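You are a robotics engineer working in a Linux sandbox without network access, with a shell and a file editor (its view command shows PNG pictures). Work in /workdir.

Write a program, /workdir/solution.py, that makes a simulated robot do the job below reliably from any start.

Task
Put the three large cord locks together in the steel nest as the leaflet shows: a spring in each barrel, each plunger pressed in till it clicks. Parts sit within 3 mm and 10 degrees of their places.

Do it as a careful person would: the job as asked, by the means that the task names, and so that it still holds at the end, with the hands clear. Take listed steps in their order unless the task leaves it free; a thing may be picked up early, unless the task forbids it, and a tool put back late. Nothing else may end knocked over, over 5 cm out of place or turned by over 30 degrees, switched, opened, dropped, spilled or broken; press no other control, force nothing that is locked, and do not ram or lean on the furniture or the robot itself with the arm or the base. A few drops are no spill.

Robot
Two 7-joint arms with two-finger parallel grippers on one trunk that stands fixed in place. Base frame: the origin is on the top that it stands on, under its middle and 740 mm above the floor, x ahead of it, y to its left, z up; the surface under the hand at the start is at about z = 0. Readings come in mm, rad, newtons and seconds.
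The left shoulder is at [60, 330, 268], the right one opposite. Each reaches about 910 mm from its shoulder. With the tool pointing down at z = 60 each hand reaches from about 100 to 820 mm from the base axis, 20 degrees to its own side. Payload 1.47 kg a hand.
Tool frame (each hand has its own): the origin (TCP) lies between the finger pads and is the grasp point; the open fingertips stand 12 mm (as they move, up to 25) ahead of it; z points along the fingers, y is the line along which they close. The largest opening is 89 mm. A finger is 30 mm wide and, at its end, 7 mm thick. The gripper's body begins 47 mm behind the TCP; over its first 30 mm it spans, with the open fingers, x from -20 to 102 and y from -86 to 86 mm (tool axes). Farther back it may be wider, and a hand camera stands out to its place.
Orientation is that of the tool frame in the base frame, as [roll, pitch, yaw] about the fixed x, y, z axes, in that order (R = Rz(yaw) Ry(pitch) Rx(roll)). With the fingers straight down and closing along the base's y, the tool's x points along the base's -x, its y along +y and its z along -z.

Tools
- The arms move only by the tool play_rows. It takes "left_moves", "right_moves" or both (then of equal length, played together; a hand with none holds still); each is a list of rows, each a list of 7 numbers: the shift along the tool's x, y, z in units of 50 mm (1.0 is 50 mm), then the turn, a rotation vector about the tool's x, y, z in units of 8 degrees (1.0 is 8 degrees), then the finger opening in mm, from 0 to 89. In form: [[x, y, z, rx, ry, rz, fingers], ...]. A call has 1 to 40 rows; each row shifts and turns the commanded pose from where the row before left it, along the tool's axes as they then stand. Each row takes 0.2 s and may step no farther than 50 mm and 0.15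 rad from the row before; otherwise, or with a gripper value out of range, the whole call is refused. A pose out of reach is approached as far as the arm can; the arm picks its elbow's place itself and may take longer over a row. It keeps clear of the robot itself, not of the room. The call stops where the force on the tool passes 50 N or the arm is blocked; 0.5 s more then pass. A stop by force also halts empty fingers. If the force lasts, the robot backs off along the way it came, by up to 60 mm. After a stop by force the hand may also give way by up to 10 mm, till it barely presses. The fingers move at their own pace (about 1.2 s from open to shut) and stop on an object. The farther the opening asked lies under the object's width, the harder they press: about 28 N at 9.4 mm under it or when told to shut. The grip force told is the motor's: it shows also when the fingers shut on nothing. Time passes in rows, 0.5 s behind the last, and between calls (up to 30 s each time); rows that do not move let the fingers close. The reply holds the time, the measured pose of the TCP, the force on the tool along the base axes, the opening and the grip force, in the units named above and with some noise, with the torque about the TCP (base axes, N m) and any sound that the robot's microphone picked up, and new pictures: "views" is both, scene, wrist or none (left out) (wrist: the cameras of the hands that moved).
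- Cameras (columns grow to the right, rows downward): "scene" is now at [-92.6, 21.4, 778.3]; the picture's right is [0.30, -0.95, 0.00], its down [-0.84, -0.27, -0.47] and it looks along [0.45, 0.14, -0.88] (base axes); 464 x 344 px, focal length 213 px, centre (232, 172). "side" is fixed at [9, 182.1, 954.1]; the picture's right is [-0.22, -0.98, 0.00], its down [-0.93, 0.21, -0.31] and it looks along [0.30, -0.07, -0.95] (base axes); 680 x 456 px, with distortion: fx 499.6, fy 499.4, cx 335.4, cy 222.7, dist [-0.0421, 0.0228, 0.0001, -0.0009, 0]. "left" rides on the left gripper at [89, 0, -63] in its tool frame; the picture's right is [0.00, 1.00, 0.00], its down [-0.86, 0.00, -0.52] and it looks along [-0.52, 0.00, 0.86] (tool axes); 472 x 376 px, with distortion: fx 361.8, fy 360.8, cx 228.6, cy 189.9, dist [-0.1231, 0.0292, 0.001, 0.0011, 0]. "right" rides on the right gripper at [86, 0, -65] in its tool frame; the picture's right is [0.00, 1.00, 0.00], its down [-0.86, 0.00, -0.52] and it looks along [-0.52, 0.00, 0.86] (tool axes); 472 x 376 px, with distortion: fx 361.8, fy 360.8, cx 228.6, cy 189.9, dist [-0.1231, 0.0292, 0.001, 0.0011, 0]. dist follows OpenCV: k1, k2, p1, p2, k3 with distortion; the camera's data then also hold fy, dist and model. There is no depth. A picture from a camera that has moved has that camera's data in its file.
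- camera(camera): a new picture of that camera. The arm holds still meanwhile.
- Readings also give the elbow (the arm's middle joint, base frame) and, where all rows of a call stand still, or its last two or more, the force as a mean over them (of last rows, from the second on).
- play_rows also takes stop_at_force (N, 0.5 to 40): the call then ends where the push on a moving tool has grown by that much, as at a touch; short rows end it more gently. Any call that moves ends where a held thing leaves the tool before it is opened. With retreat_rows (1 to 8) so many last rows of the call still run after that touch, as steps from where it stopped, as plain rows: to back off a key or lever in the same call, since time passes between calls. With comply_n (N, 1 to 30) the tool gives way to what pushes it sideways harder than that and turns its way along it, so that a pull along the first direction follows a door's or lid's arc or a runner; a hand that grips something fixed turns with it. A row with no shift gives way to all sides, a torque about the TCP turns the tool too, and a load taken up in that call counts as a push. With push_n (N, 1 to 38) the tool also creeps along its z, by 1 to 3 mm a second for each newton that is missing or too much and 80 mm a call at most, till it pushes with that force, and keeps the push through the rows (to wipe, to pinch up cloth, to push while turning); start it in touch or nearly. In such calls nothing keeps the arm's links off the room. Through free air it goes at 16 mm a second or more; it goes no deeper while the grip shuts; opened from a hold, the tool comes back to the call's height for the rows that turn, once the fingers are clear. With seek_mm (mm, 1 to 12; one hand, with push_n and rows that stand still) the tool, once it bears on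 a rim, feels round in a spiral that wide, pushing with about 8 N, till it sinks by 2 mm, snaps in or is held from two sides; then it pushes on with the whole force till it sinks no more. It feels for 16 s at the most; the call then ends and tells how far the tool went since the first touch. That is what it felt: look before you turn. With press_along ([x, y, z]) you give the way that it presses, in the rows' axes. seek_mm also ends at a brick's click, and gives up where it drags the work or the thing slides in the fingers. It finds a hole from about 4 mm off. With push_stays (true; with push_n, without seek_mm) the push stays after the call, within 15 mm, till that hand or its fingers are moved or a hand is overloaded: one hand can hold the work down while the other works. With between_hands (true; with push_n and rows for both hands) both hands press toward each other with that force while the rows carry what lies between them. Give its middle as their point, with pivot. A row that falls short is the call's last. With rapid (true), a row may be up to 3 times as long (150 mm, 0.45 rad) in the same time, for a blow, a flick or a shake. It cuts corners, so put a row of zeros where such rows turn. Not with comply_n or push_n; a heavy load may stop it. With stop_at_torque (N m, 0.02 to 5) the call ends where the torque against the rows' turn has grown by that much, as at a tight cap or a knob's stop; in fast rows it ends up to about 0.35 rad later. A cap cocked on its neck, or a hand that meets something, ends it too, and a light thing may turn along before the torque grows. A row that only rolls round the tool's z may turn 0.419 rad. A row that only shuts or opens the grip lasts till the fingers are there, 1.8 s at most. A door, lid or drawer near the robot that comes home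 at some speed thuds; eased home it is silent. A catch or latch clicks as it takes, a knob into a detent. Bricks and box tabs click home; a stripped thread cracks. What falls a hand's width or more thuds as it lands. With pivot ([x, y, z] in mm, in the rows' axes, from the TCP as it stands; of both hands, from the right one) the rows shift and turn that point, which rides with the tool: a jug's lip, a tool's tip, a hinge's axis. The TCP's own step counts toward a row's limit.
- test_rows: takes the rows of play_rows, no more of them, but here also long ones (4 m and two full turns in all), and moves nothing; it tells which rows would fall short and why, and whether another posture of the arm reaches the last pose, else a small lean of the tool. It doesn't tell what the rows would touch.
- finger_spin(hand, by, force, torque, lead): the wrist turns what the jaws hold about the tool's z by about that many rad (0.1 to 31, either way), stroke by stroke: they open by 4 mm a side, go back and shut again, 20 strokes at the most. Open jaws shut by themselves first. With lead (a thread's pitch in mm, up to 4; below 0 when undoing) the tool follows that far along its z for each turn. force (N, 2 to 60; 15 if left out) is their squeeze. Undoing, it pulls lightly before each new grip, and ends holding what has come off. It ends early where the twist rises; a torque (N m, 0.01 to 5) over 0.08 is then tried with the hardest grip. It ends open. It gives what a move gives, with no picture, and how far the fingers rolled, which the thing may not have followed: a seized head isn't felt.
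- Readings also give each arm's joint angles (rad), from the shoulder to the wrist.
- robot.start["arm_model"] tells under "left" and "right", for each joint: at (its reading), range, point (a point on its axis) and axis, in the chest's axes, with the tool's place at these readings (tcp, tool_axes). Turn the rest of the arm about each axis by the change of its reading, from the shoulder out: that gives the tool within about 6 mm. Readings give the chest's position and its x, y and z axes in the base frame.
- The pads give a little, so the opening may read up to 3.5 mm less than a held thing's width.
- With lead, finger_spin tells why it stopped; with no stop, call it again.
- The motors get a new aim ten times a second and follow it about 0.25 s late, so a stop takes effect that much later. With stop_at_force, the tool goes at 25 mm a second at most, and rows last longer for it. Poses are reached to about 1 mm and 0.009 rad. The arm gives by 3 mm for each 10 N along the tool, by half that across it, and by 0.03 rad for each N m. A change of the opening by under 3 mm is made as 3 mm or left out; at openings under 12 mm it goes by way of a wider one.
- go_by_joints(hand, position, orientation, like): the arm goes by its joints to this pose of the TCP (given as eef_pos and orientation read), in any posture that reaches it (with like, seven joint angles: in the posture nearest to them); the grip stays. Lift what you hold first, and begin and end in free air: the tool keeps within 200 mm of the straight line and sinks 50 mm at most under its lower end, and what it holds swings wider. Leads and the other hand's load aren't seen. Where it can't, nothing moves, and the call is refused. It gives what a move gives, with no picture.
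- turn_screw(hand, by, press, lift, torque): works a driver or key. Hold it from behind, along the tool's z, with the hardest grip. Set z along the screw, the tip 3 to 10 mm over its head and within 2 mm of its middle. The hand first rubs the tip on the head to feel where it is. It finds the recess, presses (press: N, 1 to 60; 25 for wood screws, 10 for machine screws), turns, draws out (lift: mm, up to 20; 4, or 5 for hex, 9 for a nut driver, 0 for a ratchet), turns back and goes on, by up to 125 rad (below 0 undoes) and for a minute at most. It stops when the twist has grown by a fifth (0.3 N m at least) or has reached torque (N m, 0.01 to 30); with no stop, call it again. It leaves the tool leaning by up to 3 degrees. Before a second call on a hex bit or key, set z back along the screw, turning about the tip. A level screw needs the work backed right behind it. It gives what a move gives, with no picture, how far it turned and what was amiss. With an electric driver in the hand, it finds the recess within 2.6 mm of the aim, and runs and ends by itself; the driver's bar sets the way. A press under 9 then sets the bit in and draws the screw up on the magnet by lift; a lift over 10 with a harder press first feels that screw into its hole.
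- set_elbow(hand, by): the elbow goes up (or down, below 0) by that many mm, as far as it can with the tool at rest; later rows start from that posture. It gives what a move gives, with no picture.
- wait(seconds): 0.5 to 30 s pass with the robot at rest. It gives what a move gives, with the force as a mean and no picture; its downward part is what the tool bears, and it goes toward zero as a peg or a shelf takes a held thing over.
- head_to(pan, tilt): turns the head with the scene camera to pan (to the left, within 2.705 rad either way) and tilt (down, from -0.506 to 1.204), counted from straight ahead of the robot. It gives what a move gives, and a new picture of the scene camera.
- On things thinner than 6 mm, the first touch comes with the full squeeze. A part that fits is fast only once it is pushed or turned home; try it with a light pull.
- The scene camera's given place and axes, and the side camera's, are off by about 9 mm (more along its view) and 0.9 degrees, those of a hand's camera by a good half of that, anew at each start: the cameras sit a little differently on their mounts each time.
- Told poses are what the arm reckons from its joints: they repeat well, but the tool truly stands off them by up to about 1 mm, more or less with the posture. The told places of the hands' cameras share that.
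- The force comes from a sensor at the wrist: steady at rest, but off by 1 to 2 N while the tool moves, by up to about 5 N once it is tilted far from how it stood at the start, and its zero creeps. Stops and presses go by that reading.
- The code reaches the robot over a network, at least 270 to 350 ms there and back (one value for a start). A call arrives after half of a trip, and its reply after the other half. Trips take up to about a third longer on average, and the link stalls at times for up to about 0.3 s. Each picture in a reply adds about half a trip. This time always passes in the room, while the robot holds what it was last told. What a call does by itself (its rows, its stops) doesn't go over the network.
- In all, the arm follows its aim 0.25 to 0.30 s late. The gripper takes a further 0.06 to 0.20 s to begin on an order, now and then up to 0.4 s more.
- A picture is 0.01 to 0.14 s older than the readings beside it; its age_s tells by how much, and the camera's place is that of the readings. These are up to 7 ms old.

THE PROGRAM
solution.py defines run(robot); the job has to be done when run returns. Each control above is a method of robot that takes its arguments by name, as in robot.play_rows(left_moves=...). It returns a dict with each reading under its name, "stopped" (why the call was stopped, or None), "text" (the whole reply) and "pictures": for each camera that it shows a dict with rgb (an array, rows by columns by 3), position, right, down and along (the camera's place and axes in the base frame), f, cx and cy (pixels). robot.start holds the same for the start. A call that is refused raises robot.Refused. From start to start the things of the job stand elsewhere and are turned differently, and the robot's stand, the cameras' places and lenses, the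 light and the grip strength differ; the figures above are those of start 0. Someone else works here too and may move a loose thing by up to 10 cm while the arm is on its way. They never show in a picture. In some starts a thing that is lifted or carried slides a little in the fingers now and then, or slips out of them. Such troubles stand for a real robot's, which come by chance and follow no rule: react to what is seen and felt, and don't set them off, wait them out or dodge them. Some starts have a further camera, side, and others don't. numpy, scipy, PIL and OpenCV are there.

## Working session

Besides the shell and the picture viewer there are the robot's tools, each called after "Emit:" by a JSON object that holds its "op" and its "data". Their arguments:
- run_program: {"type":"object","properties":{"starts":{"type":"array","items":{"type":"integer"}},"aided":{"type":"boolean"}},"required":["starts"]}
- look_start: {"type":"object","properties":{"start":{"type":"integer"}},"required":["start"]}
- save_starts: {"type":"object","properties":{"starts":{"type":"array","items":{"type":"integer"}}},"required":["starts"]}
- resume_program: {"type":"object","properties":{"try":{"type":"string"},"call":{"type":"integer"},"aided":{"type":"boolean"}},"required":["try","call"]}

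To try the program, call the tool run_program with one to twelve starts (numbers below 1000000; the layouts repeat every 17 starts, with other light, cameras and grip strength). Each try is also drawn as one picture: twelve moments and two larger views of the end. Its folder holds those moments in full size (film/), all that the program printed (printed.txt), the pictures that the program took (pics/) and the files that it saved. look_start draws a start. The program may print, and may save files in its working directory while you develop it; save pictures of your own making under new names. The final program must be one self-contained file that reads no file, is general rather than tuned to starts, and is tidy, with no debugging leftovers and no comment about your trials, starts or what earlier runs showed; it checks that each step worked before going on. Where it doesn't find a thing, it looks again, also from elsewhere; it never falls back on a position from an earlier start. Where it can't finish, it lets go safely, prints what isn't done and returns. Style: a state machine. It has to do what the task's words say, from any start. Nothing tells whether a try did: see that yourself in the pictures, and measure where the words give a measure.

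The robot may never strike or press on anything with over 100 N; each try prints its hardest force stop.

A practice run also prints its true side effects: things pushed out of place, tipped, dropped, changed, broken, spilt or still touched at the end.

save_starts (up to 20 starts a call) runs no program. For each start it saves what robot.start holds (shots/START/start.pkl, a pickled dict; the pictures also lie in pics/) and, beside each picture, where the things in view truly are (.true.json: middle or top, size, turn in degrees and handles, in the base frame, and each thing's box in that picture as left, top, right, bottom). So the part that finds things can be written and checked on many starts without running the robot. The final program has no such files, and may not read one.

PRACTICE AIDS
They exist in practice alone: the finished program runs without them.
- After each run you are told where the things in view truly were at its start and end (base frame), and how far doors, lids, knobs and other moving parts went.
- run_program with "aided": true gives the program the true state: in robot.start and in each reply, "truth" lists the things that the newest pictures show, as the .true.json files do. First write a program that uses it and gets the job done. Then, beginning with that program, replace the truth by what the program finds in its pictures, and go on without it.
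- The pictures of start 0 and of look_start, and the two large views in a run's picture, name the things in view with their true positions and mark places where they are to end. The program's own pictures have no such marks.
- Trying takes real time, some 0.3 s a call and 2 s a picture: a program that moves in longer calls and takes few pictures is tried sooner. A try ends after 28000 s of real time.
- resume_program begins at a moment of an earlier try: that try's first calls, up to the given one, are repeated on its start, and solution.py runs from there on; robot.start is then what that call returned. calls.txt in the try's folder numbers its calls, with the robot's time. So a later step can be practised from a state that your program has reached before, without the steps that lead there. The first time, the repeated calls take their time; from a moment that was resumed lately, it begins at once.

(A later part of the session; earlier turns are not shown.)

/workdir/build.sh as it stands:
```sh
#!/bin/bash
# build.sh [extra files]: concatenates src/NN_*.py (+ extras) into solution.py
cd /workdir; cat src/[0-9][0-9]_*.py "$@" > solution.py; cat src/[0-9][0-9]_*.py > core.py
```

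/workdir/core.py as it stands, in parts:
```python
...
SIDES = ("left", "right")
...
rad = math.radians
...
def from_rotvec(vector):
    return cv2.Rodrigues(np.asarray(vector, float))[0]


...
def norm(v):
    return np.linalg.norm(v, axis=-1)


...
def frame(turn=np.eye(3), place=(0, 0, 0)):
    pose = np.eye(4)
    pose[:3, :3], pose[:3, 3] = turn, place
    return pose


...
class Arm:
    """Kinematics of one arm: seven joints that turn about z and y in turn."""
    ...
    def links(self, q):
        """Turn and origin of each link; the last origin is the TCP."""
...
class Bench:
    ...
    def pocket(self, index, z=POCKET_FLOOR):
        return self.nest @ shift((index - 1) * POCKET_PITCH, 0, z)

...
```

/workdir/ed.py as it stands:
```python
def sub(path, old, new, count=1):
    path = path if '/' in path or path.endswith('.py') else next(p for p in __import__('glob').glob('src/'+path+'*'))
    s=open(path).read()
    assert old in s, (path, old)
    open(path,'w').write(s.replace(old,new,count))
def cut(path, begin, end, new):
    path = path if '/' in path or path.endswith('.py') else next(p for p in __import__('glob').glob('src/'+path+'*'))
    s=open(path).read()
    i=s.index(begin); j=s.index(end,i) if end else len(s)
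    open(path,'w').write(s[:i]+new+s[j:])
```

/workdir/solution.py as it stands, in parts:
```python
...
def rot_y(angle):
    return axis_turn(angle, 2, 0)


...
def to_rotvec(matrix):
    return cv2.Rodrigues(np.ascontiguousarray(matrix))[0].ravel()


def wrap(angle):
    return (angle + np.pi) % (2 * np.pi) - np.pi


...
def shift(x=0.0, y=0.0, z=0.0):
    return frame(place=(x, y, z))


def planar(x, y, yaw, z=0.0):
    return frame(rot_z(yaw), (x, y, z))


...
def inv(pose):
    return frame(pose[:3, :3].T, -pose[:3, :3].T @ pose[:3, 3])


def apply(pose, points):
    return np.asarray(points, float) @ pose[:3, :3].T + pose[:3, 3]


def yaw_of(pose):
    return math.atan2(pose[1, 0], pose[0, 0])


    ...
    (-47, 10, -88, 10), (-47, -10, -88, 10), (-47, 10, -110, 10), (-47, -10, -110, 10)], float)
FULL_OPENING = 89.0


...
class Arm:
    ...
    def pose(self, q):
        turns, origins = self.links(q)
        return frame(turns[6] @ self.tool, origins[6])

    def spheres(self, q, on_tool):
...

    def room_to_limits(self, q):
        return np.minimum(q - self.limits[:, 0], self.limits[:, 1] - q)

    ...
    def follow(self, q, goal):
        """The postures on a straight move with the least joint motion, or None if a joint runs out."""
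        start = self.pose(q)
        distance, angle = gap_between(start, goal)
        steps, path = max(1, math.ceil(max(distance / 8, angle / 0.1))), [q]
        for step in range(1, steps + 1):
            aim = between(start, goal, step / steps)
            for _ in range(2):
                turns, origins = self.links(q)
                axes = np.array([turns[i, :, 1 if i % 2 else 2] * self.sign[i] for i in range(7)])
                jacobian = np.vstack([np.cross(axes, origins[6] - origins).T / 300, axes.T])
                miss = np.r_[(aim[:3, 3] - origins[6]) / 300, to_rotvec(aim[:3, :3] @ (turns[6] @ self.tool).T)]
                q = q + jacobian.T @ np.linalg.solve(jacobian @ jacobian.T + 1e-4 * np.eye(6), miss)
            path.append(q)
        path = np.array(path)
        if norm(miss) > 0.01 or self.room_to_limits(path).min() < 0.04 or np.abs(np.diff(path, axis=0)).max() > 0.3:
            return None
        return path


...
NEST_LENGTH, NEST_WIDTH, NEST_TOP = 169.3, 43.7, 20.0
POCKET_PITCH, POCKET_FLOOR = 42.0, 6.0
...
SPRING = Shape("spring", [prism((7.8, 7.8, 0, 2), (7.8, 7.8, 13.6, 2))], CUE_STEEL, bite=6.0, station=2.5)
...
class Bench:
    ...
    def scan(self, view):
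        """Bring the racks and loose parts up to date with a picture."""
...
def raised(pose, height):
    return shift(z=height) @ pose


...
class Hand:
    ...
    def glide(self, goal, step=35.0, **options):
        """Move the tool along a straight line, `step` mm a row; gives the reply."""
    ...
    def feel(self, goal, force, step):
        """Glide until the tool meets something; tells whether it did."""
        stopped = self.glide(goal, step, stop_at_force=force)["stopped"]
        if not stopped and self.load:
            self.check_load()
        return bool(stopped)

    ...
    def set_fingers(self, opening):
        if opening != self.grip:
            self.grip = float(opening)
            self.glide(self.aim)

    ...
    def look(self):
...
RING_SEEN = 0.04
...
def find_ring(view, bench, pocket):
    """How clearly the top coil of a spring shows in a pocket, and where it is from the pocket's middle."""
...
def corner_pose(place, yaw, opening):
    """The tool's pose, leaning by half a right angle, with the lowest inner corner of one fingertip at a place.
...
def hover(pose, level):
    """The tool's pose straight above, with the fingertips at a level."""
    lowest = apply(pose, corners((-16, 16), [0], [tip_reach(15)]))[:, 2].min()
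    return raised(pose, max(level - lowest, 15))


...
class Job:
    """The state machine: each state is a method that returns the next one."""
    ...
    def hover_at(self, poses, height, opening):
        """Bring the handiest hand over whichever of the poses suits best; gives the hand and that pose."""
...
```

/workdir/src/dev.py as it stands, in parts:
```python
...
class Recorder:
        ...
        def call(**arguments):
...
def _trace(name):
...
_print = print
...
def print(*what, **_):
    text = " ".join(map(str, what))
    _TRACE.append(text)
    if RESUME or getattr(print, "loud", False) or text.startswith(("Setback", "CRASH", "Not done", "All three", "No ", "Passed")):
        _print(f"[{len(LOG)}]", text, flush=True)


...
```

```bash
cd /workdir && cat src/h2.py src/h4.py; ls runs | sed -n 25,60p; for r in 017 018 019 020 021 022 023 024 025; do for d in runs/${r}_*; do echo "--- $d"; grep -v "^\[.*\] ==" $d/printed.txt | cut -c1-170 | head -12; done; done
```

```text
RESUME = ("016_start14", 21)


def HOOK(job):
    bench = job.bench
    top = bench.pocket(1, 20)[:3, 3]
    hand, pose = job.hover_at([corner_pose(top, yaw_of(bench.nest) + rad(y)) for y in (90, -90)], 25, 30)
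    yaw = yaw_of(pose) + np.pi
    bench.scan(hand.look())
    for opening, u, v, turn in ((9.5, 21, 0, 0), (9.5, 0, 0, 0), (9.5, 0, 0, 15), (9.5, 0, 0, 25), (9.5, 0, 0, 35), (9.5, 0, 0, 50), (9.5, 0, 0, -25),
                                (9.5, 0, 3, 0), (9.5, 0, 5, 0), (7.8, 0, 0, 0), (7.8, 0, 0, 25), (0, 0, 0, 0), (0, 0, 0, 90), (3, 0, 0, 90)):
        pose = corner_pose(apply(bench.pocket(1, 20), (u, v, 0)), yaw + rad(turn))
        hand.move(raised(pose, 5))
        hand.set_fingers(opening)
        hand.idle_force = hand.force
        hit = hand.feel(raised(pose, -13), 2.5, 0.8)
        first = bench.nest[:3, :3].T @ (hand.pose - pose)[:3, 3]
        hand.glide(raised(hand.aim, -3))
        print(hand.opening, u, v, turn, hit, first, bench.nest[:3, :3].T @ (hand.pose - pose)[:3, 3], bench.nest[:3, :3].T @ hand.force)
        hand.move(raised(pose, 5))

RESUME = ("016_start14", 21)


def truth_of(hand, near):
    reply = hand.call("camera", camera=hand.side)
    things = [t for t in reply["truth"] if "spring" in t["name"]] if isinstance(reply["truth"], list) else [t for t in reply["truth"]["things"] if "spring" in t["name"]]
    t = min(things, key=lambda t: norm(np.array(t["centre"]) - near), default=None)
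    return t and (t["centre"], t["tilt"])


def HOOK(job):
    bench = job.bench
    spring = min((p for p in bench.loose if p.shape is SPRING), key=lambda p: norm(p.middle - [288, -138, 7]))
    top = np.r_[spring.middle[:2], 13.6]
    hand, pose = job.hover_at([corner_pose(top, yaw_of(bench.nest) + rad(y)) for y in range(0, 360, 45)], 25, 30)
    yaw = yaw_of(pose) + np.pi
    hand.set_fingers(30)
    bench.scan(hand.look())
    spring = min((p for p in bench.loose if p.shape is SPRING), key=lambda p: norm(p.middle - spring.middle))
    top = np.r_[spring.middle[:2], 13.6]
    for pitch, opening, across in ((0, 0, 0), (0, 3, 0), (0, 5.5, 0), (20, 0, -12.1), (20, 5.5, -12.1), (45, 0, -12.1), (45, 3, -12.1), (45, 5.5, -12.1), (45, 0, -12.1), (0, 0, 0)):
        pose = pinch_pose(top + [0, 0, 3.85], yaw, rad(pitch), across, opening)
        hand.move(raised(pose, 6))
        hand.set_fingers(opening)
        hand.aim = hand.pose
        hit = hand.feel(raised(pose, -3), 2.0, 0.6)
        at, force = (hand.pose - pose)[:3, 3], hand.force
        print(pitch, opening, hand.opening, hit, rot_z(-yaw) @ at, force)
        hand.move(raised(pose, 6))
    print(truth_of(hand, top))
019_start14
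020_start14
021_start14
022_start14
023_start14
024_start14
025_start14
026_start14
027_start14
028_start1
029_start1
030_start1
030_start14
030_start18
030_start31
030_start35
030_start48
--- runs/017_start14
[23] 0.7875864822639712 1.1955726972954208
[23] -2.354006171325822 1.012335663942387
[33] 9 21 9.1 True [ 0.1  -0.29 -0.03] [ 0.03 -0.22 -0.13] [-1.56 -3.39  9.  ]
[40] 0 0 0.0 False [ 0.24  0.26 -8.74] [ 0.1   0.4  -9.14] [-1.84 -2.26  7.9 ]
[47] 6 0 5.7 True [-0.32  0.55 -3.33] [ 0.17  0.06 -5.53] [-2.19  1.06  2.  ]
[54] 7.8 0 7.6 True [ 0.24  0.2  -1.7 ] [ 0.38  0.76 -2.7 ] [-1.34 -0.07  5.  ]
[62] 9 0 9.5 True [-0.04  0.53 -0.96] [ 0.31  0.89 -1.86] [-1.2  0.5  5.4]
[69] 10 0 9.5 True [ 0.31 -0.11 -0.74] [ 0.17  0.88 -1.74] [-1.27 -0.56  5.1 ]
[76] 12 0 11.8 True [ 0.1   0.29 -0.4 ] [ 0.52  0.44 -0.5 ] [-0.99 -2.12  8.2 ]
--- runs/018_start14
[27]    truth [ 2.95  0.02 12.37] 0
[30] on top [ 1.95  0.49 -0.69] [0.  0.  0.5] 0.0
[31] pressed [ 1.8  -0.08 -0.69] [0.   0.71 2.8 ] 0.0
[32] dragged [ 0.39  0.07 -0.79] [ 1.06 -0.07  3.  ] 0.0
[36]    truth [ 0.12 -2.8  12.37] 0
[38] above [-0.18  0.18  3.92] [0.07 0.07 0.5 ] 9.9
[39] down [-0.03  0.6  -1.38] [-0.   -0.28  1.  ] 9.5
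[40] pressed [ 0.46  0.95 -2.08] [-1.2   0.21  5.6 ] 9.5
[42] shut [ 0.74  1.35 -2.65] [0.43 2.26 4.3 ] 0.0
[44]    [call 44 stopped: stopped in row 4 (right hand): the held thing left the tool; the commanded pose is now the measured one]
[44] up [ 0.04 -0.63  4.65] [0.   0.57 0.7 ] 0.0
[45]    truth [ 0.83 -3.51 12.37] 0
--- runs/019_start14
[25] ring 0.40000004 [ 2.25 -0.75  0.  ]
[28] first [ 0.82  0.08 -2.39] [0.8 0.1 1. ]
[29] slid [ 0.2  -0.42 -1.54] [0.2 1.3 4.4]
[30] leant [ 0.2  -0.42 -1.74] [0.3 0.6 5.7]
[32]    [call 32 stopped: stopped in row 1 (left hand): the held thing left the tool; the commanded pose is now the measured one]
[32] shut [-0.43 -1.34 -3.74] [0.3 0.2 1.3] 0.0
[32] Setback in clear_pocket: the fingers did not close on the spring in the pocket
[36] ring 0.3489796 [4.75 2.75 0.  ]
[39] first [ 0.16  0.32 -2.5 ] [0.9 0.3 1.5]
[40] slid [ 1.19 -0.16 -0.88] [0.  1.2 4.5]
[41] leant [ 1.19 -0.16 -0.98] [-0.3  0.8  7. ]
[42] Setback in clear_pocket: the fingers did not get in beside the spring
--- runs/020_start14
[29] 9.9 21 0 0 True [0.16 0.25 0.09] [0.37 0.18 0.09] [-1.91  1.2   5.4 ]
[33] 9.5 0 0 0 True [ 0.16  0.04 -0.81] [ 0.72  0.04 -1.01] [-0.85  0.85  5.5 ]
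[37] 9.5 0 0 15 True [ 0.14 -0.27 -0.61] [ 0.49 -0.2  -0.91] [-1.48  0.35  5.  ]
[41] 9.5 0 0 25 True [ 0.28 -0.12 -0.61] [ 0.64 -0.05 -0.81] [-1.63  1.06  5.3 ]
[43] CRASH Traceback (most recent call last):
  File "solution.py", line 2144, in run
    name = HOOK(job)
  File "solution.py", line 2170, in HOOK
    hand.move(raised(pose, 5))
    ~~~~~~~~~^^^^^^^^^^^^^^^^^
  File "solution.py", line 1048, in move
    self.check_arrival(goal, reply["stopped"])
--- runs/021_start14
[31] 3 0 0 [-0.31  0.3  -0.12] (8.0, 27.5, None) lifted 8.0 None [ 287.8  -138.52   13.6 ] ([288.0, -138.0, 15.0], 0)
[42] 2 0 0 [ 0.14 -0.03 -0.32] (8.0, 28.5, None) lifted 8.0 None [ 288.06 -138.38   13.6 ] ([288.0, -138.0, 15.0], 0)
[53] 1.5 0 0 [ 0.07 -0.12 -0.12] (0.0, 22.2, None) lifted 0.0 None [ 288.23 -139.1    13.6 ] ([279.0, -145.0, 4.0], 90)
[58] lying
--- runs/022_start14
[31] 2.5 7.8 0 [-0.26 -0.22 -0.12] (8.0, 0.0, None) lifted 8.0 None [ 287.85 -138.39   13.6 ] ([288.0, -138.0, 15.0], 0)
[42] 2.5 7.5 0 [-0.51 -0.2  -0.12] (8.0, 0.7, None) lifted 8.0 None [ 287.71 -138.31   13.6 ] ([288.0, -138.0, 15.0], 0)
[53] 2.5 7.2 0 [-0.01 -0.25 -0.32] (8.0, 0.1, None) lifted 8.0 None [ 288.5  -138.26   13.6 ] ([288.0, -138.0, 7.0], 0)
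[64] 1.5 7.7 0 [-0.25 -0.37 -0.72] (8.0, 0.1, None) lifted 8.0 None [ 287.64 -138.44   13.6 ] ([288.0, -138.0, 7.0], 0)
[75] 1.5 7.4 0 [ 0.04  0.01 -0.62] (8.0, 0.1, None) lifted 8.0 None [ 288.06 -138.42   13.6 ] ([288.0, -138.0, 7.0], 0)
[86] 1.0 7.7 0 [-0.04 -0.25 -1.12] (8.4, 0.1, None) lifted 8.4 None [ 287.73 -138.36   13.6 ] ([288.0, -138.0, 7.0], 0)
[97] 1.0 7.4 0 [-0.09 -0.29 -1.12] (8.0, 1.5, None) lifted 8.0 None [ 287.69 -138.62   13.6 ] ([288.0, -138.0, 15.0], 1)
[108] 1.5 7.0 0 [ 0.08 -0.03 -1.42] (8.0, 1.1, None) lifted 8.0 None [ 287.82 -138.79   13.6 ] ([288.0, -138.0, 14.0], 1)
[119] 1 7 0 [ 0.12 -0.19 -1.32] (8.0, 0.6, None) lifted 8.0 None [ 287.88 -139.02   13.6 ] ([288.0, -139.0, 14.0], 0)
[130] 0.6 7.5 0 [ 0.17 -0.3  -1.82] (8.0, 0.9, None) lifted 8.0 None [ 288.03 -139.42   13.6 ] ([288.0, -139.0, 15.0], 1)
--- runs/023_start14
[31] 2.5 6.5 0 [-0.51 -0.7   0.18] (8.0, 20.8, None) lifted 8.0 None [ 287.8  -138.52   13.6 ] ([288.0, -138.0, 15.0], 0)
[42] 2.5 6 0 [-0.15 -0.1   0.18] (8.0, 21.3, None) lifted 8.0 None [ 287.74 -138.12   13.6 ] ([288.0, -138.0, 14.0], 1)
[53] 1.5 7 0 [ 0.04 -0.03 -0.62] (8.0, 0.6, None) lifted 8.0 None [ 288.36 -138.88   13.6 ] ([288.0, -138.0, 15.0], 0)
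[64] 1.2 7 0 [-0.01  0.35  0.18] (7.6, 0.1, None) lifted 7.6 None [ 288.6  -138.77   13.6 ] ([289.0, -138.0, 7.0], 0)
[75] 0.8 7 0 [-0.06  0.71 -0.12] (7.6, 0.2, None) lifted 7.6 None [ 288.56 -138.22   13.6 ] ([288.0, -137.0, 7.0], 0)
[86] 1.5 6.5 0 [-0.55 -0.14 -0.82] (8.0, 19.4, None) lifted 8.0 None [ 288.44 -137.88   13.6 ] ([288.0, -137.0, 15.0], 0)
[97] 1.2 6.5 0 [-0.83 -0.21 -0.62] (8.0, 20.9, None) lifted 8.0 None [ 288.52 -138.01   13.6 ] ([289.0, -138.0, 15.0], 0)
[108] 0.8 6.5 0 [-0.87  0.75 -0.92] (8.0, 20.2, None) lifted 8.0 None [ 288.87 -138.17   13.6 ] ([289.0, -137.0, 15.0], 0)
[117]    [call 117 stopped: stopped in row 1 (left hand): the held thing left the tool; the commanded pose is now the measured one]
[119] 1.5 6 0 [ 0.81  0.16 -0.52] (4.2, 0.1, 'stopped in row 1 (left hand): the held thing left the tool; the commanded pose is now the measured one') lifted 6.1 None [ 2
[126] CRASH Traceback (most recent call last):
  File "solution.py", line 2145, in run
--- runs/024_start14
[31] 20 3 0 [-0.12 -0.46 -2.8 ] [0.  0.5 0.1] (8.0, 19.1, None) lifted 8.0 None [ 287.85 -138.43   13.6 ] ([285.0, -139.0, 19.0], 13)
[42] 20 0 0 [ 0.62 -0.1  -5.4 ] [-0.4  0.1 -0.4] (7.6, 27.8, None) lifted 7.6 None [ 286.01 -139.2    13.6 ] ([286.0, -139.0, 19.0], 0)
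[53] 30 0 0 [ 0.43  0.04 -4.88] [-0.5  0.3 -0.3] (0.0, 23.2, None) lifted 0.0 None [ 286.01 -139.75   13.6 ] ([227.0, -119.0, 4.0], 90)
[58] lying
--- runs/025_start14
[28] 0 0 0.0 True [-0.07  0.    0.44] [0.1 0.1 0.4]
[32] 0 3 4.2 True [-0.07 -0.1   0.91] [ 0.  -0.3  0.2]
[36] 0 5.5 6.1 True [-0.07 -0.2   0.76] [-0.1  0.   0.2]
[40] 20 0 0.0 True [0.42 0.01 1.13] [-0.2  0.2  0.4]
[44] 20 5.5 6.1 True [0.09 0.01 0.87] [-0.3  0.   0.2]
[48] 45 0 0.0 True [0.16 0.19 1.56] [-0.3  0.2  0.2]
[52] 45 3 4.2 True [-0.2  -0.61  1.8 ] [-0.9  0.4  0.1]
[56] 45 5.5 6.1 True [ 0.09 -0.21  1.79] [-0.7 -0.3  0.5]
[60] 45 0 0.0 True [ 0.36 -0.31  1.76] [-0.5  0.5  0. ]
[63] 0 0 0.0 True [ 1.13 -0.2   0.64] [-0.3  0.   0.5]
[65] ([287.0, -140.0, 7.0], 0)
```

```bash
cd /workdir
cat > t14.py <<'E'
import pickle, glob, sys, numpy as np
from core import *
np.set_printoptions(precision=3, suppress=True, linewidth=170)
rowsA, rowsB, meta = [], [], []
for run in sorted(glob.glob('runs/030_*'))+['runs/029_start1']:
    start, log = pickle.load(open(run+'/log.pkl','rb'))
    arms = {s: Arm(start, s) for s in SIDES}
    prev = None
    for k,(n,a,r) in enumerate(log):
        if n!='play_rows' or isinstance(r,str): prev=None; continue
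        side = 'left' if 'left_moves' in a else 'right'
        P = frame(Rotation.from_euler('xyz', r[side+'_orientation']).as_matrix(), r[side+'_eef_pos'])
        F = np.array(r[side+'_force']); T=np.array(r[side+'_ft_torque']); q=np.array(r[side+'_joint angles'])
        if prev and prev[0]==side and not r['stopped'] and not prev[4]:
            move = np.eye(4)
            for row in a[side+'_moves']:
                move = move @ frame(from_rotvec(np.array(row[3:6])*rad(8)), np.array(row[:3])*50)
            cmd = prev[1][:3,:3] @ move[:3,3]
            err = (P[:3,3]-prev[1][:3,3]) - cmd
            dF = F-prev[2]; dT=T-prev[3]
            if norm(cmd)<7 and max(norm(F),norm(prev[2]))>4:
                arm=arms[side]; turns,origins=arm.links(q)
                axes=np.array([turns[i,:,1 if i%2 else 2]*arm.sign[i] for i in range(7)])
                J=np.cross(axes, origins[6]-origins)
                tau=J@dF/1000+axes@dT
                rowsA.append(J.T*tau); rowsB.append(err); meta.append((run,k,cmd,dF,J))
        prev=(side,P,F,T,r['stopped'])
A=np.vstack(rowsA); b=np.concatenate(rowsB)
from scipy.optimize import nnls
c,res=nnls(A,b)
print(len(b)//3,'compliance rad/Nm',c*1000,'rms',np.sqrt(np.mean(b**2)),'->',np.sqrt(np.mean((A@c-b)**2)))
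last=None
for m,e,Ak in zip(meta,rowsB,rowsA):
    if m[0]!=last:
        last=m[0]; print(last); print(m[4].T@np.diag(c)@m[4]/1000)
    if 'start48' in m[0] or 'start18' in m[0]: print(m[1],m[2],m[3],e,Ak@c)
E
python3 t14.py
```

```text
165 compliance rad/Nm [1.866 1.698 0.    0.493 3.135 4.013 0.   ] rms 0.9076543503776634 -> 0.43984080758528915
runs/030_start1
[[ 0.759  0.059  0.078]
 [ 0.059  0.374 -0.202]
 [ 0.078 -0.202  0.576]]
runs/030_start14
[[ 0.681  0.288  0.176]
 [ 0.288  0.615 -0.227]
 [ 0.176 -0.227  0.793]]
runs/030_start18
[[ 0.757  0.058  0.074]
 [ 0.058  0.373 -0.204]
 [ 0.074 -0.204  0.58 ]]
31 [-6.     0.033  0.034] [ 2.3 -2.8 -2.5] [ 1.     0.067 -0.434] [ 1.418 -0.402 -0.712]
44 [2.5   0.004 0.001] [-1.2 -0.4  0. ] [-1.2    0.296 -0.901] [-0.987 -0.153 -0.068]
45 [0.   3.   0.02] [ 1.2 -4.5 -1.4] [ 0.7  -1.9  -0.22] [ 0.65  -1.474  0.333]
57 [ 0.006 -0.012  1.671] [ 0.5 -1.4 -3.8] [-0.006 -0.088 -1.671] [ 0.029  0.278 -1.881]
58 [0.002 0.271 1.647] [ 0.2 -0.6 -1.5] [-0.002 -0.171 -1.447] [ 0.057  0.079 -0.728]
59 [0.002 0.29  1.646] [ 0.  -1.7 -0.8] [ 0.298 -0.59   0.754] [-0.208 -0.461 -0.124]
60 [ 0.001 -0.223  0.603] [0.1 1.  0.2] [-0.101  0.123 -0.203] [ 0.121  0.378 -0.111]
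61 [ 0.001 -0.02   0.624] [-0.2 -0.2  0.3] [-0.001 -0.08  -0.624] [-0.108 -0.156  0.202]
62 [ 0.006 -0.969  0.826] [1.3 0.6 1. ] [0.994 1.069 1.174] [1.064 0.139 0.532]
63 [ 0.004 -1.132  1.077] [1.1 0.1 4.8] [ 1.696 -1.268  3.223] [ 1.107 -0.726  2.775]
64 [-0.    -0.846  0.942] [ 0.6 -1.6  0.5] [ 0.4   -1.154  0.558] [ 0.407 -0.701  0.7  ]
65 [-0.001 -0.393  0.731] [-0.1 -0.3 -0.9] [ 0.001  0.393 -0.731] [-0.171  0.055 -0.473]
66 [ 0.    -0.491  0.633] [ 0.2 -2.6  0.2] [-0.4   -1.609  1.267] [ 0.067 -1.076  0.722]
67 [ 0.    -0.681  0.478] [-0.8 -1.9 -1.3] [-0.6   -0.319 -0.478] [-0.773 -0.582 -0.383]
runs/030_start31
[[ 0.673  0.291  0.163]
 [ 0.291  0.622 -0.231]
 [ 0.163 -0.231  0.779]]
runs/030_start48
[[ 0.672  0.291  0.161]
 [ 0.291  0.624 -0.233]
 [ 0.161 -0.233  0.775]]
30 [1.417 1.411 0.003] [-1.2  0.   0.5] [-0.917 -1.111 -0.303] [-0.735 -0.406  0.146]
31 [-2.116  2.127  0.018] [ 3.3 -2.5 -0.2] [2.216 0.373 0.882] [ 1.472 -0.652  1.049]
39 [ 0.   -0.   -0.05] [ 0.2 -0.4  0.6] [-0.1   0.    0.05] [ 0.13  -0.327  0.601]
42 [-0.164 -0.195  1.671] [-0.2  0.2 -0.9] [ 0.164  0.095 -1.671] [-0.231  0.256 -0.777]
43 [-0.319  0.049  1.648] [ 0.7 -0.9 -3. ] [ 0.119  0.051 -1.548] [-0.269  0.23  -1.935]
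44 [-0.396  0.01   1.646] [ 1.3 -1.  -0.8] [-0.004 -0.01  -0.546] [ 0.469 -0.148 -0.103]
45 [ 0.069 -0.248  0.603] [-0.9  0.  -0.5] [-0.169  0.148 -0.103] [-0.694 -0.092 -0.58 ]
46 [0.166 0.136 0.625] [-0.1  0.1 -0.2] [-0.166 -0.236 -0.225] [-0.07   0.116 -0.217]
47 [ 0.803 -0.569  0.825] [-1.4  0.6  0.3] [-0.603  0.269 -0.525] [-0.744 -0.083 -0.175]
48 [ 1.074 -0.53   1.075] [-1.8  1.   1.3] [-1.074  0.33   0.825] [-0.747 -0.16   0.427]
49 [ 0.977 -0.228  0.937] [ 0.8 -0.6  7.1] [ 0.723 -1.472  5.763] [ 1.53  -1.62   5.827]
50 [0.588 0.029 0.729] [ 6.1 -3.6  1.9] [ 3.512 -1.829  3.671] [ 3.484 -0.699  3.379]
51 [-0.384 -1.075  0.634] [ 1.8 -1.  -2. ] [ 1.784  0.775 -1.034] [ 0.612  0.196 -0.955]
52 [-0.738 -1.697  0.475] [ 0.8 -0.6 -1.4] [ 0.438  0.297 -0.375] [ 0.14   0.    -0.739]
53 [-0.112 -1.505  0.434] [ 0.2 -0.1 -0.2] [ 0.112 -0.095 -0.434] [ 0.076  0.06  -0.116]
54 [ 0.884 -1.467  0.17 ] [-1.2 -0.1 -0.2] [-1.084  0.067 -0.07 ] [-0.903 -0.406 -0.341]
55 [ 1.779 -0.574  0.175] [ 0.8 -0.4 -1.3] [-0.279  0.374 -0.675] [ 0.227  0.295 -0.828]
56 [ 1.129 -1.227  0.133] [ 0.2 -1.2 -2.2] [-0.929 -0.973 -1.833] [-0.565 -0.301 -1.391]
runs/029_start1
[[ 0.759  0.059  0.077]
 [ 0.059  0.375 -0.203]
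 [ 0.077 -0.203  0.578]]
```

```bash
cd /workdir && sed -e "s#sorted(glob.glob('runs/030_\*'))+\['runs/029_start1'\]#[r[:-8] for r in sorted(glob.glob('runs/0[123]*/log.pkl'))]#" -e '/^last=None/,$d' t14.py > t15.py && cat >> t15.py <<'E'
for pat in ('030_start1','030_start14','016_start','013_','014_','015_'):
    idx=[i for i,m in enumerate(meta) if pat in m[0]]
    if idx:
        Ak=np.vstack([rowsA[i] for i in idx]); bk=np.concatenate([rowsB[i] for i in idx])
        print(pat,len(idx),np.sqrt(np.mean(bk**2)),np.sqrt(np.mean((Ak@c-bk)**2)))
for name,G in (('3grp',[[1,1,0,0,0,0,0],[0,0,1,1,1,0,0],[0,0,0,0,0,1,1]]),('3grp b',[[1,1,0,0,0,0,0],[0,0,1,1,0,0,0],[0,0,0,0,1,1,1]]),('one',[[1]*7])):
    G=np.array(G,float).T; cc,_=nnls(A@G,b); print(name,cc*1000,np.sqrt(np.mean((A@G@cc-b)**2)))
E
python3 t15.py
```

```text
224 compliance rad/Nm [1.73  1.938 0.207 0.715 1.811 3.642 0.   ] rms 1.2327185066685695 -> 0.5002275511262696
030_start1 94 0.8286867196190808 0.4332477366300151
030_start14 27 0.8058298210411409 0.46641605805673425
013_ 4 1.9207273913410179 0.44337097766545064
014_ 29 1.8948612445310142 0.6374298043006047
3grp [1.938 0.648 3.862] 0.5052592587825354
3grp b [1.897 0.615 2.735] 0.5155079415356568
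one [1.44] 0.5343080030668071
```

```bash
cd /workdir && python3 - <<'E'
from ed import *
sub('20','FULL_OPENING = 89.0\n','JOINT_GIVE = np.array([1.8, 1.9, 0.5, 0.7, 2.0, 3.6, 3.6]) * 1e-6    # rad for each N mm\nFULL_OPENING = 89.0\n')
sub('20','''    def room_to_limits(self, q):''','''    def levers(self, q, point):
        """How a point that rides with the tool moves with each joint, and each joint's axis."""
        turns, origins = self.links(q)
        axes = np.array([turns[i, :, 1 if i % 2 else 2] * self.sign[i] for i in range(7)])
        return np.cross(axes, point - origins), axes

    def give(self, q, point):
        """The matrix that turns a force on a point of the tool into how far that point gives way."""
        levers, _ = self.levers(q, point)
        return levers.T * JOINT_GIVE @ levers

    def room_to_limits(self, q):''')
cut('20','''                turns, origins = self.links(q)
                axes = np.array([turns[i, :, 1 if i % 2 else 2] * self.sign[i] for i in range(7)])
                jacobian''','                q = q + jacobian.T','''                pose = self.pose(q)
                levers, axes = self.levers(q, pose[:3, 3])
                jacobian = np.vstack([levers.T / 300, axes.T])
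                miss = np.r_[(aim - pose)[:3, 3] / 300, to_rotvec(aim[:3, :3] @ pose[:3, :3].T)]
''')
E
cat > src/h6.py <<'E'

print.loud = False
Job.choose = lambda self: self.clear_pocket if self.bench.crowded else None
PATIENCE = 12
WALL_FRICTION = rad(22)
FLIP_FORCE = 4.0


def flip_path(depth):
    lever = SPRING.width / math.cos(WALL_FRICTION)
    rise = SPRING.width * math.tan(WALL_FRICTION)
    stations = np.array([(10.45, rise - depth, 0), (10.45, -3, 0), (10.45, -3, 45), (13.45, 0, 45), (13.45, 0, 90), (19, 0, 90)])
    run = np.r_[0, np.cumsum(norm(np.diff(stations, axis=0) * [1, 1, rad(lever)]))]
    for at in np.linspace(0, run[-1], round(run[-1] / 1.3)):
        u, z, tilt = (np.interp(at, run, column) for column in stations.T)
        push = rot_y(rad(tilt) - WALL_FRICTION)[:, 0]
        yield np.array([u, 0, z]) - lever * push, push, tilt


def spring_truth(hand, mouth):
    things = hand.readings.get("truth") or []
    t = min((t for t in things if "spring" in t["name"]), key=lambda t: norm(np.array(t["centre"]) - mouth[:3, 3]), default=None)
    return t and (apply(inv(mouth), t["centre"]).round(1).tolist(), t["tilt"], round(np.degrees(wrap(rad(t["yaw"]) - yaw_of(mouth)))))


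def clear_pocket(self):
    bench, pocket = self.bench, min(self.bench.crowded)
    mouth = bench.pocket(pocket, NEST_TOP)
    yaws = yaw_of(bench.nest) + np.radians([90, -90])
    hand, pose = self.hover_at([corner_pose(mouth @ shift(-24), yaw, 48) for yaw in yaws], 22, 48)
    view = hand.look()
    bench.scan(view)
    seen, offset = find_ring(view, bench, pocket)
    print("ring", hand.side, round(seen, 3), offset, spring_truth(hand, bench.pocket(pocket, NEST_TOP)))
    if seen < RING_SEEN:
        bench.crowded.remove(pocket)
        _print("rounds", self.troubles, spring_truth(hand, bench.pocket(pocket, NEST_TOP)))
        return self.choose
    way = 1 if offset[0] > 0 else -1
    along, across, _ = way * offset
    opening = POCKET_PITCH - 2.5 if 0 <= pocket + way < 3 else POCKET_PITCH + 6
    mouth, yaw = bench.pocket(pocket, NEST_TOP) @ planar(0, 0, np.pi * (way < 0)), yaw_of(pose) + np.pi

    def tip_at(u, v, z):
        return corner_pose(mouth @ shift(u, v, z), yaw, opening)

    def place():
        return apply(inv(mouth) @ hand.pose @ inv(tip_at(0, 0, 0)) @ mouth, np.zeros(3))

    def force():
        return mouth[:3, :3].T @ (hand.force - hand.idle_force)

    entry, depth = min(along - 5, -0.5), 9.6 - abs(across)
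    hand.set_fingers(opening)
    hand.move(tip_at(entry, across, 4))
    hand.call("wait", seconds=0.5)
    hand.idle_force = hand.force
    hand.feel(tip_at(entry, across, -min(depth, 1.5 * entry + 10)), 3, 1)
    hand.glide(tip_at(-0.5, across, -depth), 1)
    print("in", place(), force())
    hand.feel(tip_at(5, across, -depth), 3, 0.8)
    wall = place()[0]
    print("wall", place(), force(), spring_truth(hand, mouth))
    if along > 4.5 and abs(across) < 1.3:
        give = mouth[:3, :3].T @ hand.arm.give(hand.q, mouth[:3, 3]) @ mouth[:3, :3]
        trim = np.array([wall - 2.65, 0, 0]) + apply(inv(mouth) @ hand.aim @ inv(tip_at(0, 0, 0)) @ mouth, np.zeros(3)) - place()
        path = list(flip_path(-place()[2]))
        side, worst = across, 0
        for k, (goal, push, tilt) in enumerate(path + path[-2::-1]):
            back = k >= len(path)
            if back:
                push = rot_y(2 * WALL_FRICTION * (tilt in (0, 45, 90))) @ push
            goal = goal + [0, side, 0]
            hand.glide(tip_at(*(goal + FLIP_FORCE * give @ push + trim)), 1)
            miss, pressed = goal - place(), -force() @ push
            trim += 0.5 * (miss - miss @ push * push) + 0.4 * (FLIP_FORCE - pressed) * give @ push
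            slant = force()[1] / max(pressed, 2.5)
            if tilt > 10:
                side -= np.clip(2.0 * slant, -0.6, 0.6)
                worst = max(worst, abs(slant))
            if not back:
                print("flip", round(tilt), goal, place() - goal, force(), trim, spring_truth(hand, mouth))
            if k == len(path) - 1:
                _print("END", round(across, 2), round(worst, 2), round(pressed, 1), spring_truth(hand, mouth))
                if self.troubles >= 5:
                    break
            if pressed < 0.7 and k > 2:
                _print("LOST", k, len(path), spring_truth(hand, mouth))
                break
        hand.glide(raised(hand.aim, 6), 0.8)
    else:
        hand.glide(tip_at(wall + 1.5, across, -depth))
        hand.glide(tip_at(wall + 1.5, -across, -depth), 1)
        print("rolled", place(), force(), spring_truth(hand, mouth))
        hand.glide(tip_at(wall - 1.5, -across, -depth), 1)
    hand.move(hover(hand.aim, NEST_TOP + 22), 5)
    self.troubles += 1
    return self.clear_pocket


Job.clear_pocket = clear_pocket
_trace("clear_pocket")
E
./build.sh src/dev.py src/h6.py && python3 - <<'E'
import numpy as np
import solution as s
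np.set_printoptions(precision=2,suppress=True)
for p in s.flip_path(9.5): print(*p)
E
```

```text
[ 2.65  0.   -9.5 ] [0.93 0.   0.37] 0.0
[ 2.65  0.   -8.11] [0.93 0.   0.37] 0.0
[ 2.65  0.   -6.73] [0.93 0.   0.37] 0.0
[ 2.38  0.   -5.38] [0.96 0.   0.28] 5.535944137432568
[ 2.1   0.   -4.03] [0.99 0.   0.12] 14.983389284005224
[ 2.04  0.   -2.64] [ 1.    0.   -0.04] 24.430834430577878
[ 2.22  0.   -1.27] [ 0.98  0.   -0.21] 33.87827957715053
[2.61 0.   0.06] [ 0.93  0.   -0.36] 43.32572472372319
[3.51 0.   1.09] [ 0.92  0.   -0.39] 45.0
[4.49 0.   2.07] [ 0.92  0.   -0.39] 45.0
[5.47 0.   3.06] [ 0.92  0.   -0.39] 45.0
[6.18 0.   4.23] [ 0.86  0.   -0.5 ] 52.22001003657056
[6.97 0.   5.37] [ 0.77  0.   -0.64] 61.667455183143204
[7.94 0.   6.36] [ 0.65  0.   -0.76] 71.11490032971585
[9.06 0.   7.18] [ 0.52  0.   -0.85] 80.56234547628853
[10.3  0.   7.8] [ 0.37  0.   -0.93] 90.0
[11.69  0.    7.8 ] [ 0.37  0.   -0.93] 90.0
[13.07  0.    7.8 ] [ 0.37  0.   -0.93] 90.0
[14.46  0.    7.8 ] [ 0.37  0.   -0.93] 90.0
[15.85  0.    7.8 ] [ 0.37  0.   -0.93] 90.0
```

Emit:
{"op": "run_program", "data": {"starts": [1,14,18,31], "aided": true}}

```text
start 1: the program ran to its end; ended at 306 s after 189 calls; force stops 0; side effects: none; picture: runs/031_start1/film.png
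truly, at the start (base frame, mm): large lock barrel middle [210.0, 85.0, 18.0], turned -123.0 degrees; large lock barrel middle [159.0, -127.0, 18.0], turned -19.0 degrees; large lock barrel middle [120.0, 51.0, 18.0], turned 155.0 degrees; large lock plunger middle [334.0, 31.0, 6.0], turned 153.0 degrees; large lock plunger middle [346.0, -219.0, 6.0], turned -141.0 degrees; large lock plunger middle [216.0, -55.0, 6.0], turned -106.0 degrees; leaflet middle [496.0, -208.0, 133.0], turned -89.0 degrees; barrel rack middle [268.0, 15.0, 9.0], turned -90.0 degrees; plunger rack middle [268.0, -365.0, 9.0], turned -90.0 degrees
truly, at the end (base frame, mm): large lock barrel middle [210.0, 85.0, 18.0], turned -123.0 degrees; large lock spring middle [309.0, -486.0, 7.0], turned -2.0 degrees; large lock barrel middle [159.0, -127.0, 18.0], turned -19.0 degrees; large lock spring middle [259.0, -160.0, 24.0], turned 6.0 degrees; large lock barrel middle [120.0, 51.0, 18.0], turned 155.0 degrees; large lock plunger middle [334.0, 31.0, 6.0], turned 153.0 degrees; large lock plunger middle [346.0, -219.0, 6.0], turned -141.0 degrees; large lock plunger middle [216.0, -55.0, 6.0], turned -106.0 degrees; barrel rack middle [268.0, 15.0, 9.0], turned -90.0 degrees; plunger rack middle [268.0, -365.0, 9.0], turned -90.0 degrees; leaflet middle [496.0, -208.0, 133.0], turned -89.0 degrees
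END -1.0 0.2 3.2 ([11.9, -0.8, 3.6], 90, 85)
END -0.25 0.28 4.2 ([13.5, -1.3, 3.7], 90, -84)
rounds 10 ([-14.4, 1.4, 3.6], 90, 96)

start 14: the program ran to its end; ended at 111 s after 66 calls; force stops 0; side effects: none; picture: runs/031_start14/film.png
truly, at the start (base frame, mm): large lock barrel middle [423.0, -102.0, 18.0], turned 57.0 degrees; large lock spring middle [288.0, -138.0, 7.0], turned 162.0 degrees; large lock barrel middle [235.0, 77.0, 18.0], turned 81.0 degrees; large lock spring middle [408.0, -185.0, 13.0], turned 42.0 degrees; large lock barrel middle [212.0, -121.0, 18.0], turned 20.0 degrees; large lock spring middle [467.0, -130.0, 7.0], turned -158.0 degrees; large lock plunger middle [346.0, -67.0, 6.0], turned 153.0 degrees; large lock plunger middle [583.0, -370.0, 6.0], turned 146.0 degrees; large lock plunger middle [309.0, -194.0, 6.0], turned 45.0 degrees; leaflet middle [549.0, 23.0, 133.0], turned -45.0 degrees; barrel rack middle [250.0, -12.0, 9.0], turned -45.0 degrees; plunger rack middle [518.0, -281.0, 9.0], turned -45.0 degrees
truly, at the end (base frame, mm): large lock barrel middle [423.0, -102.0, 18.0], turned 57.0 degrees; large lock spring middle [288.0, -138.0, 7.0], turned 162.0 degrees; large lock barrel middle [235.0, 77.0, 18.0], turned 81.0 degrees; large lock spring middle [403.0, -252.0, 7.0], turned 88.0 degrees; large lock barrel middle [212.0, -121.0, 18.0], turned 20.0 degrees; large lock spring middle [467.0, -130.0, 7.0], turned -158.0 degrees; large lock plunger middle [346.0, -67.0, 6.0], turned 153.0 degrees; large lock plunger middle [309.0, -194.0, 6.0], turned 45.0 degrees; plunger rack middle [518.0, -281.0, 9.0], turned -45.0 degrees; barrel rack middle [250.0, -12.0, 9.0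], turned -45.0 degrees; leaflet middle [549.0, 23.0, 133.0], turned -45.0 degrees
LOST 18 20 ([41.8, -46.8, -15.8], 89, 23)
rounds 2 ([46.1, -50.9, -13.8], 180, 133)

start 18: the program ran to its end; ended at 258 s after 157 calls; force stops 0; side effects: none; picture: runs/031_start18/film.png
truly, at the start (base frame, mm): large lock barrel middle [210.0, 85.0, 18.0], turned -123.0 degrees; large lock barrel middle [159.0, -127.0, 18.0], turned -19.0 degrees; large lock barrel middle [120.0, 51.0, 18.0], turned 155.0 degrees; large lock spring middle [346.0, -380.0, 7.0], turned 33.0 degrees; large lock plunger middle [334.0, 31.0, 6.0], turned 153.0 degrees; large lock plunger middle [346.0, -219.0, 6.0], turned -141.0 degrees; large lock plunger middle [216.0, -55.0, 6.0], turned -106.0 degrees; leaflet middle [496.0, -208.0, 133.0], turned -89.0 degrees; barrel rack middle [268.0, 15.0, 9.0], turned -90.0 degrees; plunger rack middle [268.0, -365.0, 9.0], turned -90.0 degrees
truly, at the end (base frame, mm): large lock barrel middle [210.0, 85.0, 18.0], turned -123.0 degrees; large lock spring middle [309.0, -486.0, 7.0], turned -2.0 degrees; large lock barrel middle [159.0, -127.0, 18.0], turned -19.0 degrees; large lock spring middle [278.0, -190.0, 24.0], turned -15.0 degrees; large lock barrel middle [120.0, 51.0, 18.0], turned 155.0 degrees; large lock spring middle [346.0, -380.0, 7.0], turned 33.0 degrees; large lock plunger middle [334.0, 31.0, 6.0], turned 153.0 degrees; large lock plunger middle [346.0, -219.0, 6.0], turned -141.0 degrees; large lock plunger middle [216.0, -55.0, 6.0], turned -106.0 degrees; plunger rack middle [268.0, -365.0, 9.0], turned -90.0 degrees; barrel rack middle [268.0, 15.0, 9.0], turned -90.0 degrees; leaflet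 middle [496.0, -208.0, 133.0], turned -89.0 degrees
END -1.0 0.17 3.5 ([11.2, 2.0, 4.4], 90, 88)
LOST 18 20 ([14.2, 15.2, 4.3], 90, 75)
rounds 6 ([15.2, 20.1, 4.3], 90, 75)

start 31: the program ran to its end; ended at 291 s after 183 calls; force stops 0; side effects: none; picture: runs/031_start31/film.png
truly, at the start (base frame, mm): large lock barrel middle [423.0, -102.0, 18.0], turned 57.0 degrees; large lock spring middle [288.0, -138.0, 7.0], turned 162.0 degrees; large lock barrel middle [235.0, 77.0, 18.0], turned 81.0 degrees; large lock spring middle [408.0, -185.0, 13.0], turned 42.0 degrees; large lock barrel middle [212.0, -121.0, 18.0], turned 20.0 degrees; large lock spring middle [467.0, -130.0, 7.0], turned -158.0 degrees; large lock plunger middle [346.0, -67.0, 6.0], turned 153.0 degrees; large lock plunger middle [583.0, -370.0, 6.0], turned 146.0 degrees; large lock plunger middle [309.0, -195.0, 6.0], turned 45.0 degrees; leaflet middle [549.0, 23.0, 133.0], turned -45.0 degrees; plunger rack middle [518.0, -281.0, 9.0], turned -45.0 degrees; barrel rack middle [250.0, -12.0, 9.0], turned -45.0 degrees
truly, at the end (base frame, mm): large lock barrel middle [423.0, -102.0, 18.0], turned 57.0 degrees; large lock spring middle [288.0, -138.0, 7.0], turned 162.0 degrees; large lock barrel middle [235.0, 77.0, 18.0], turned 81.0 degrees; large lock spring middle [395.0, -171.0, 24.0], turned 41.0 degrees; large lock barrel middle [212.0, -121.0, 18.0], turned 20.0 degrees; large lock spring middle [467.0, -130.0, 7.0], turned -158.0 degrees; large lock plunger middle [346.0, -67.0, 6.0], turned 153.0 degrees; large lock plunger middle [583.0, -370.0, 6.0], turned 146.0 degrees; large lock plunger middle [309.0, -195.0, 6.0], turned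 45.0 degrees; plunger rack middle [518.0, -281.0, 9.0], turned -45.0 degrees; barrel rack middle [250.0, -12.0, 9.0], turned -45.0 degrees; leaflet middle [549.0, 23.0, 133.0], turned -45.0 degrees
END -0.0 0.19 4.4 ([13.7, 1.2, 2.9], 90, 96)
LOST 29 20 ([-2.6, -1.0, -8.1], 0, 57)
END 0.25 0.22 4.3 ([15.3, 1.0, 2.6], 90, -94)
END -0.0 0.14 4.1 ([15.3, -0.5, 2.8], 90, -94)
rounds 6 ([-16.7, 0.5, 2.9], 90, 86)
```

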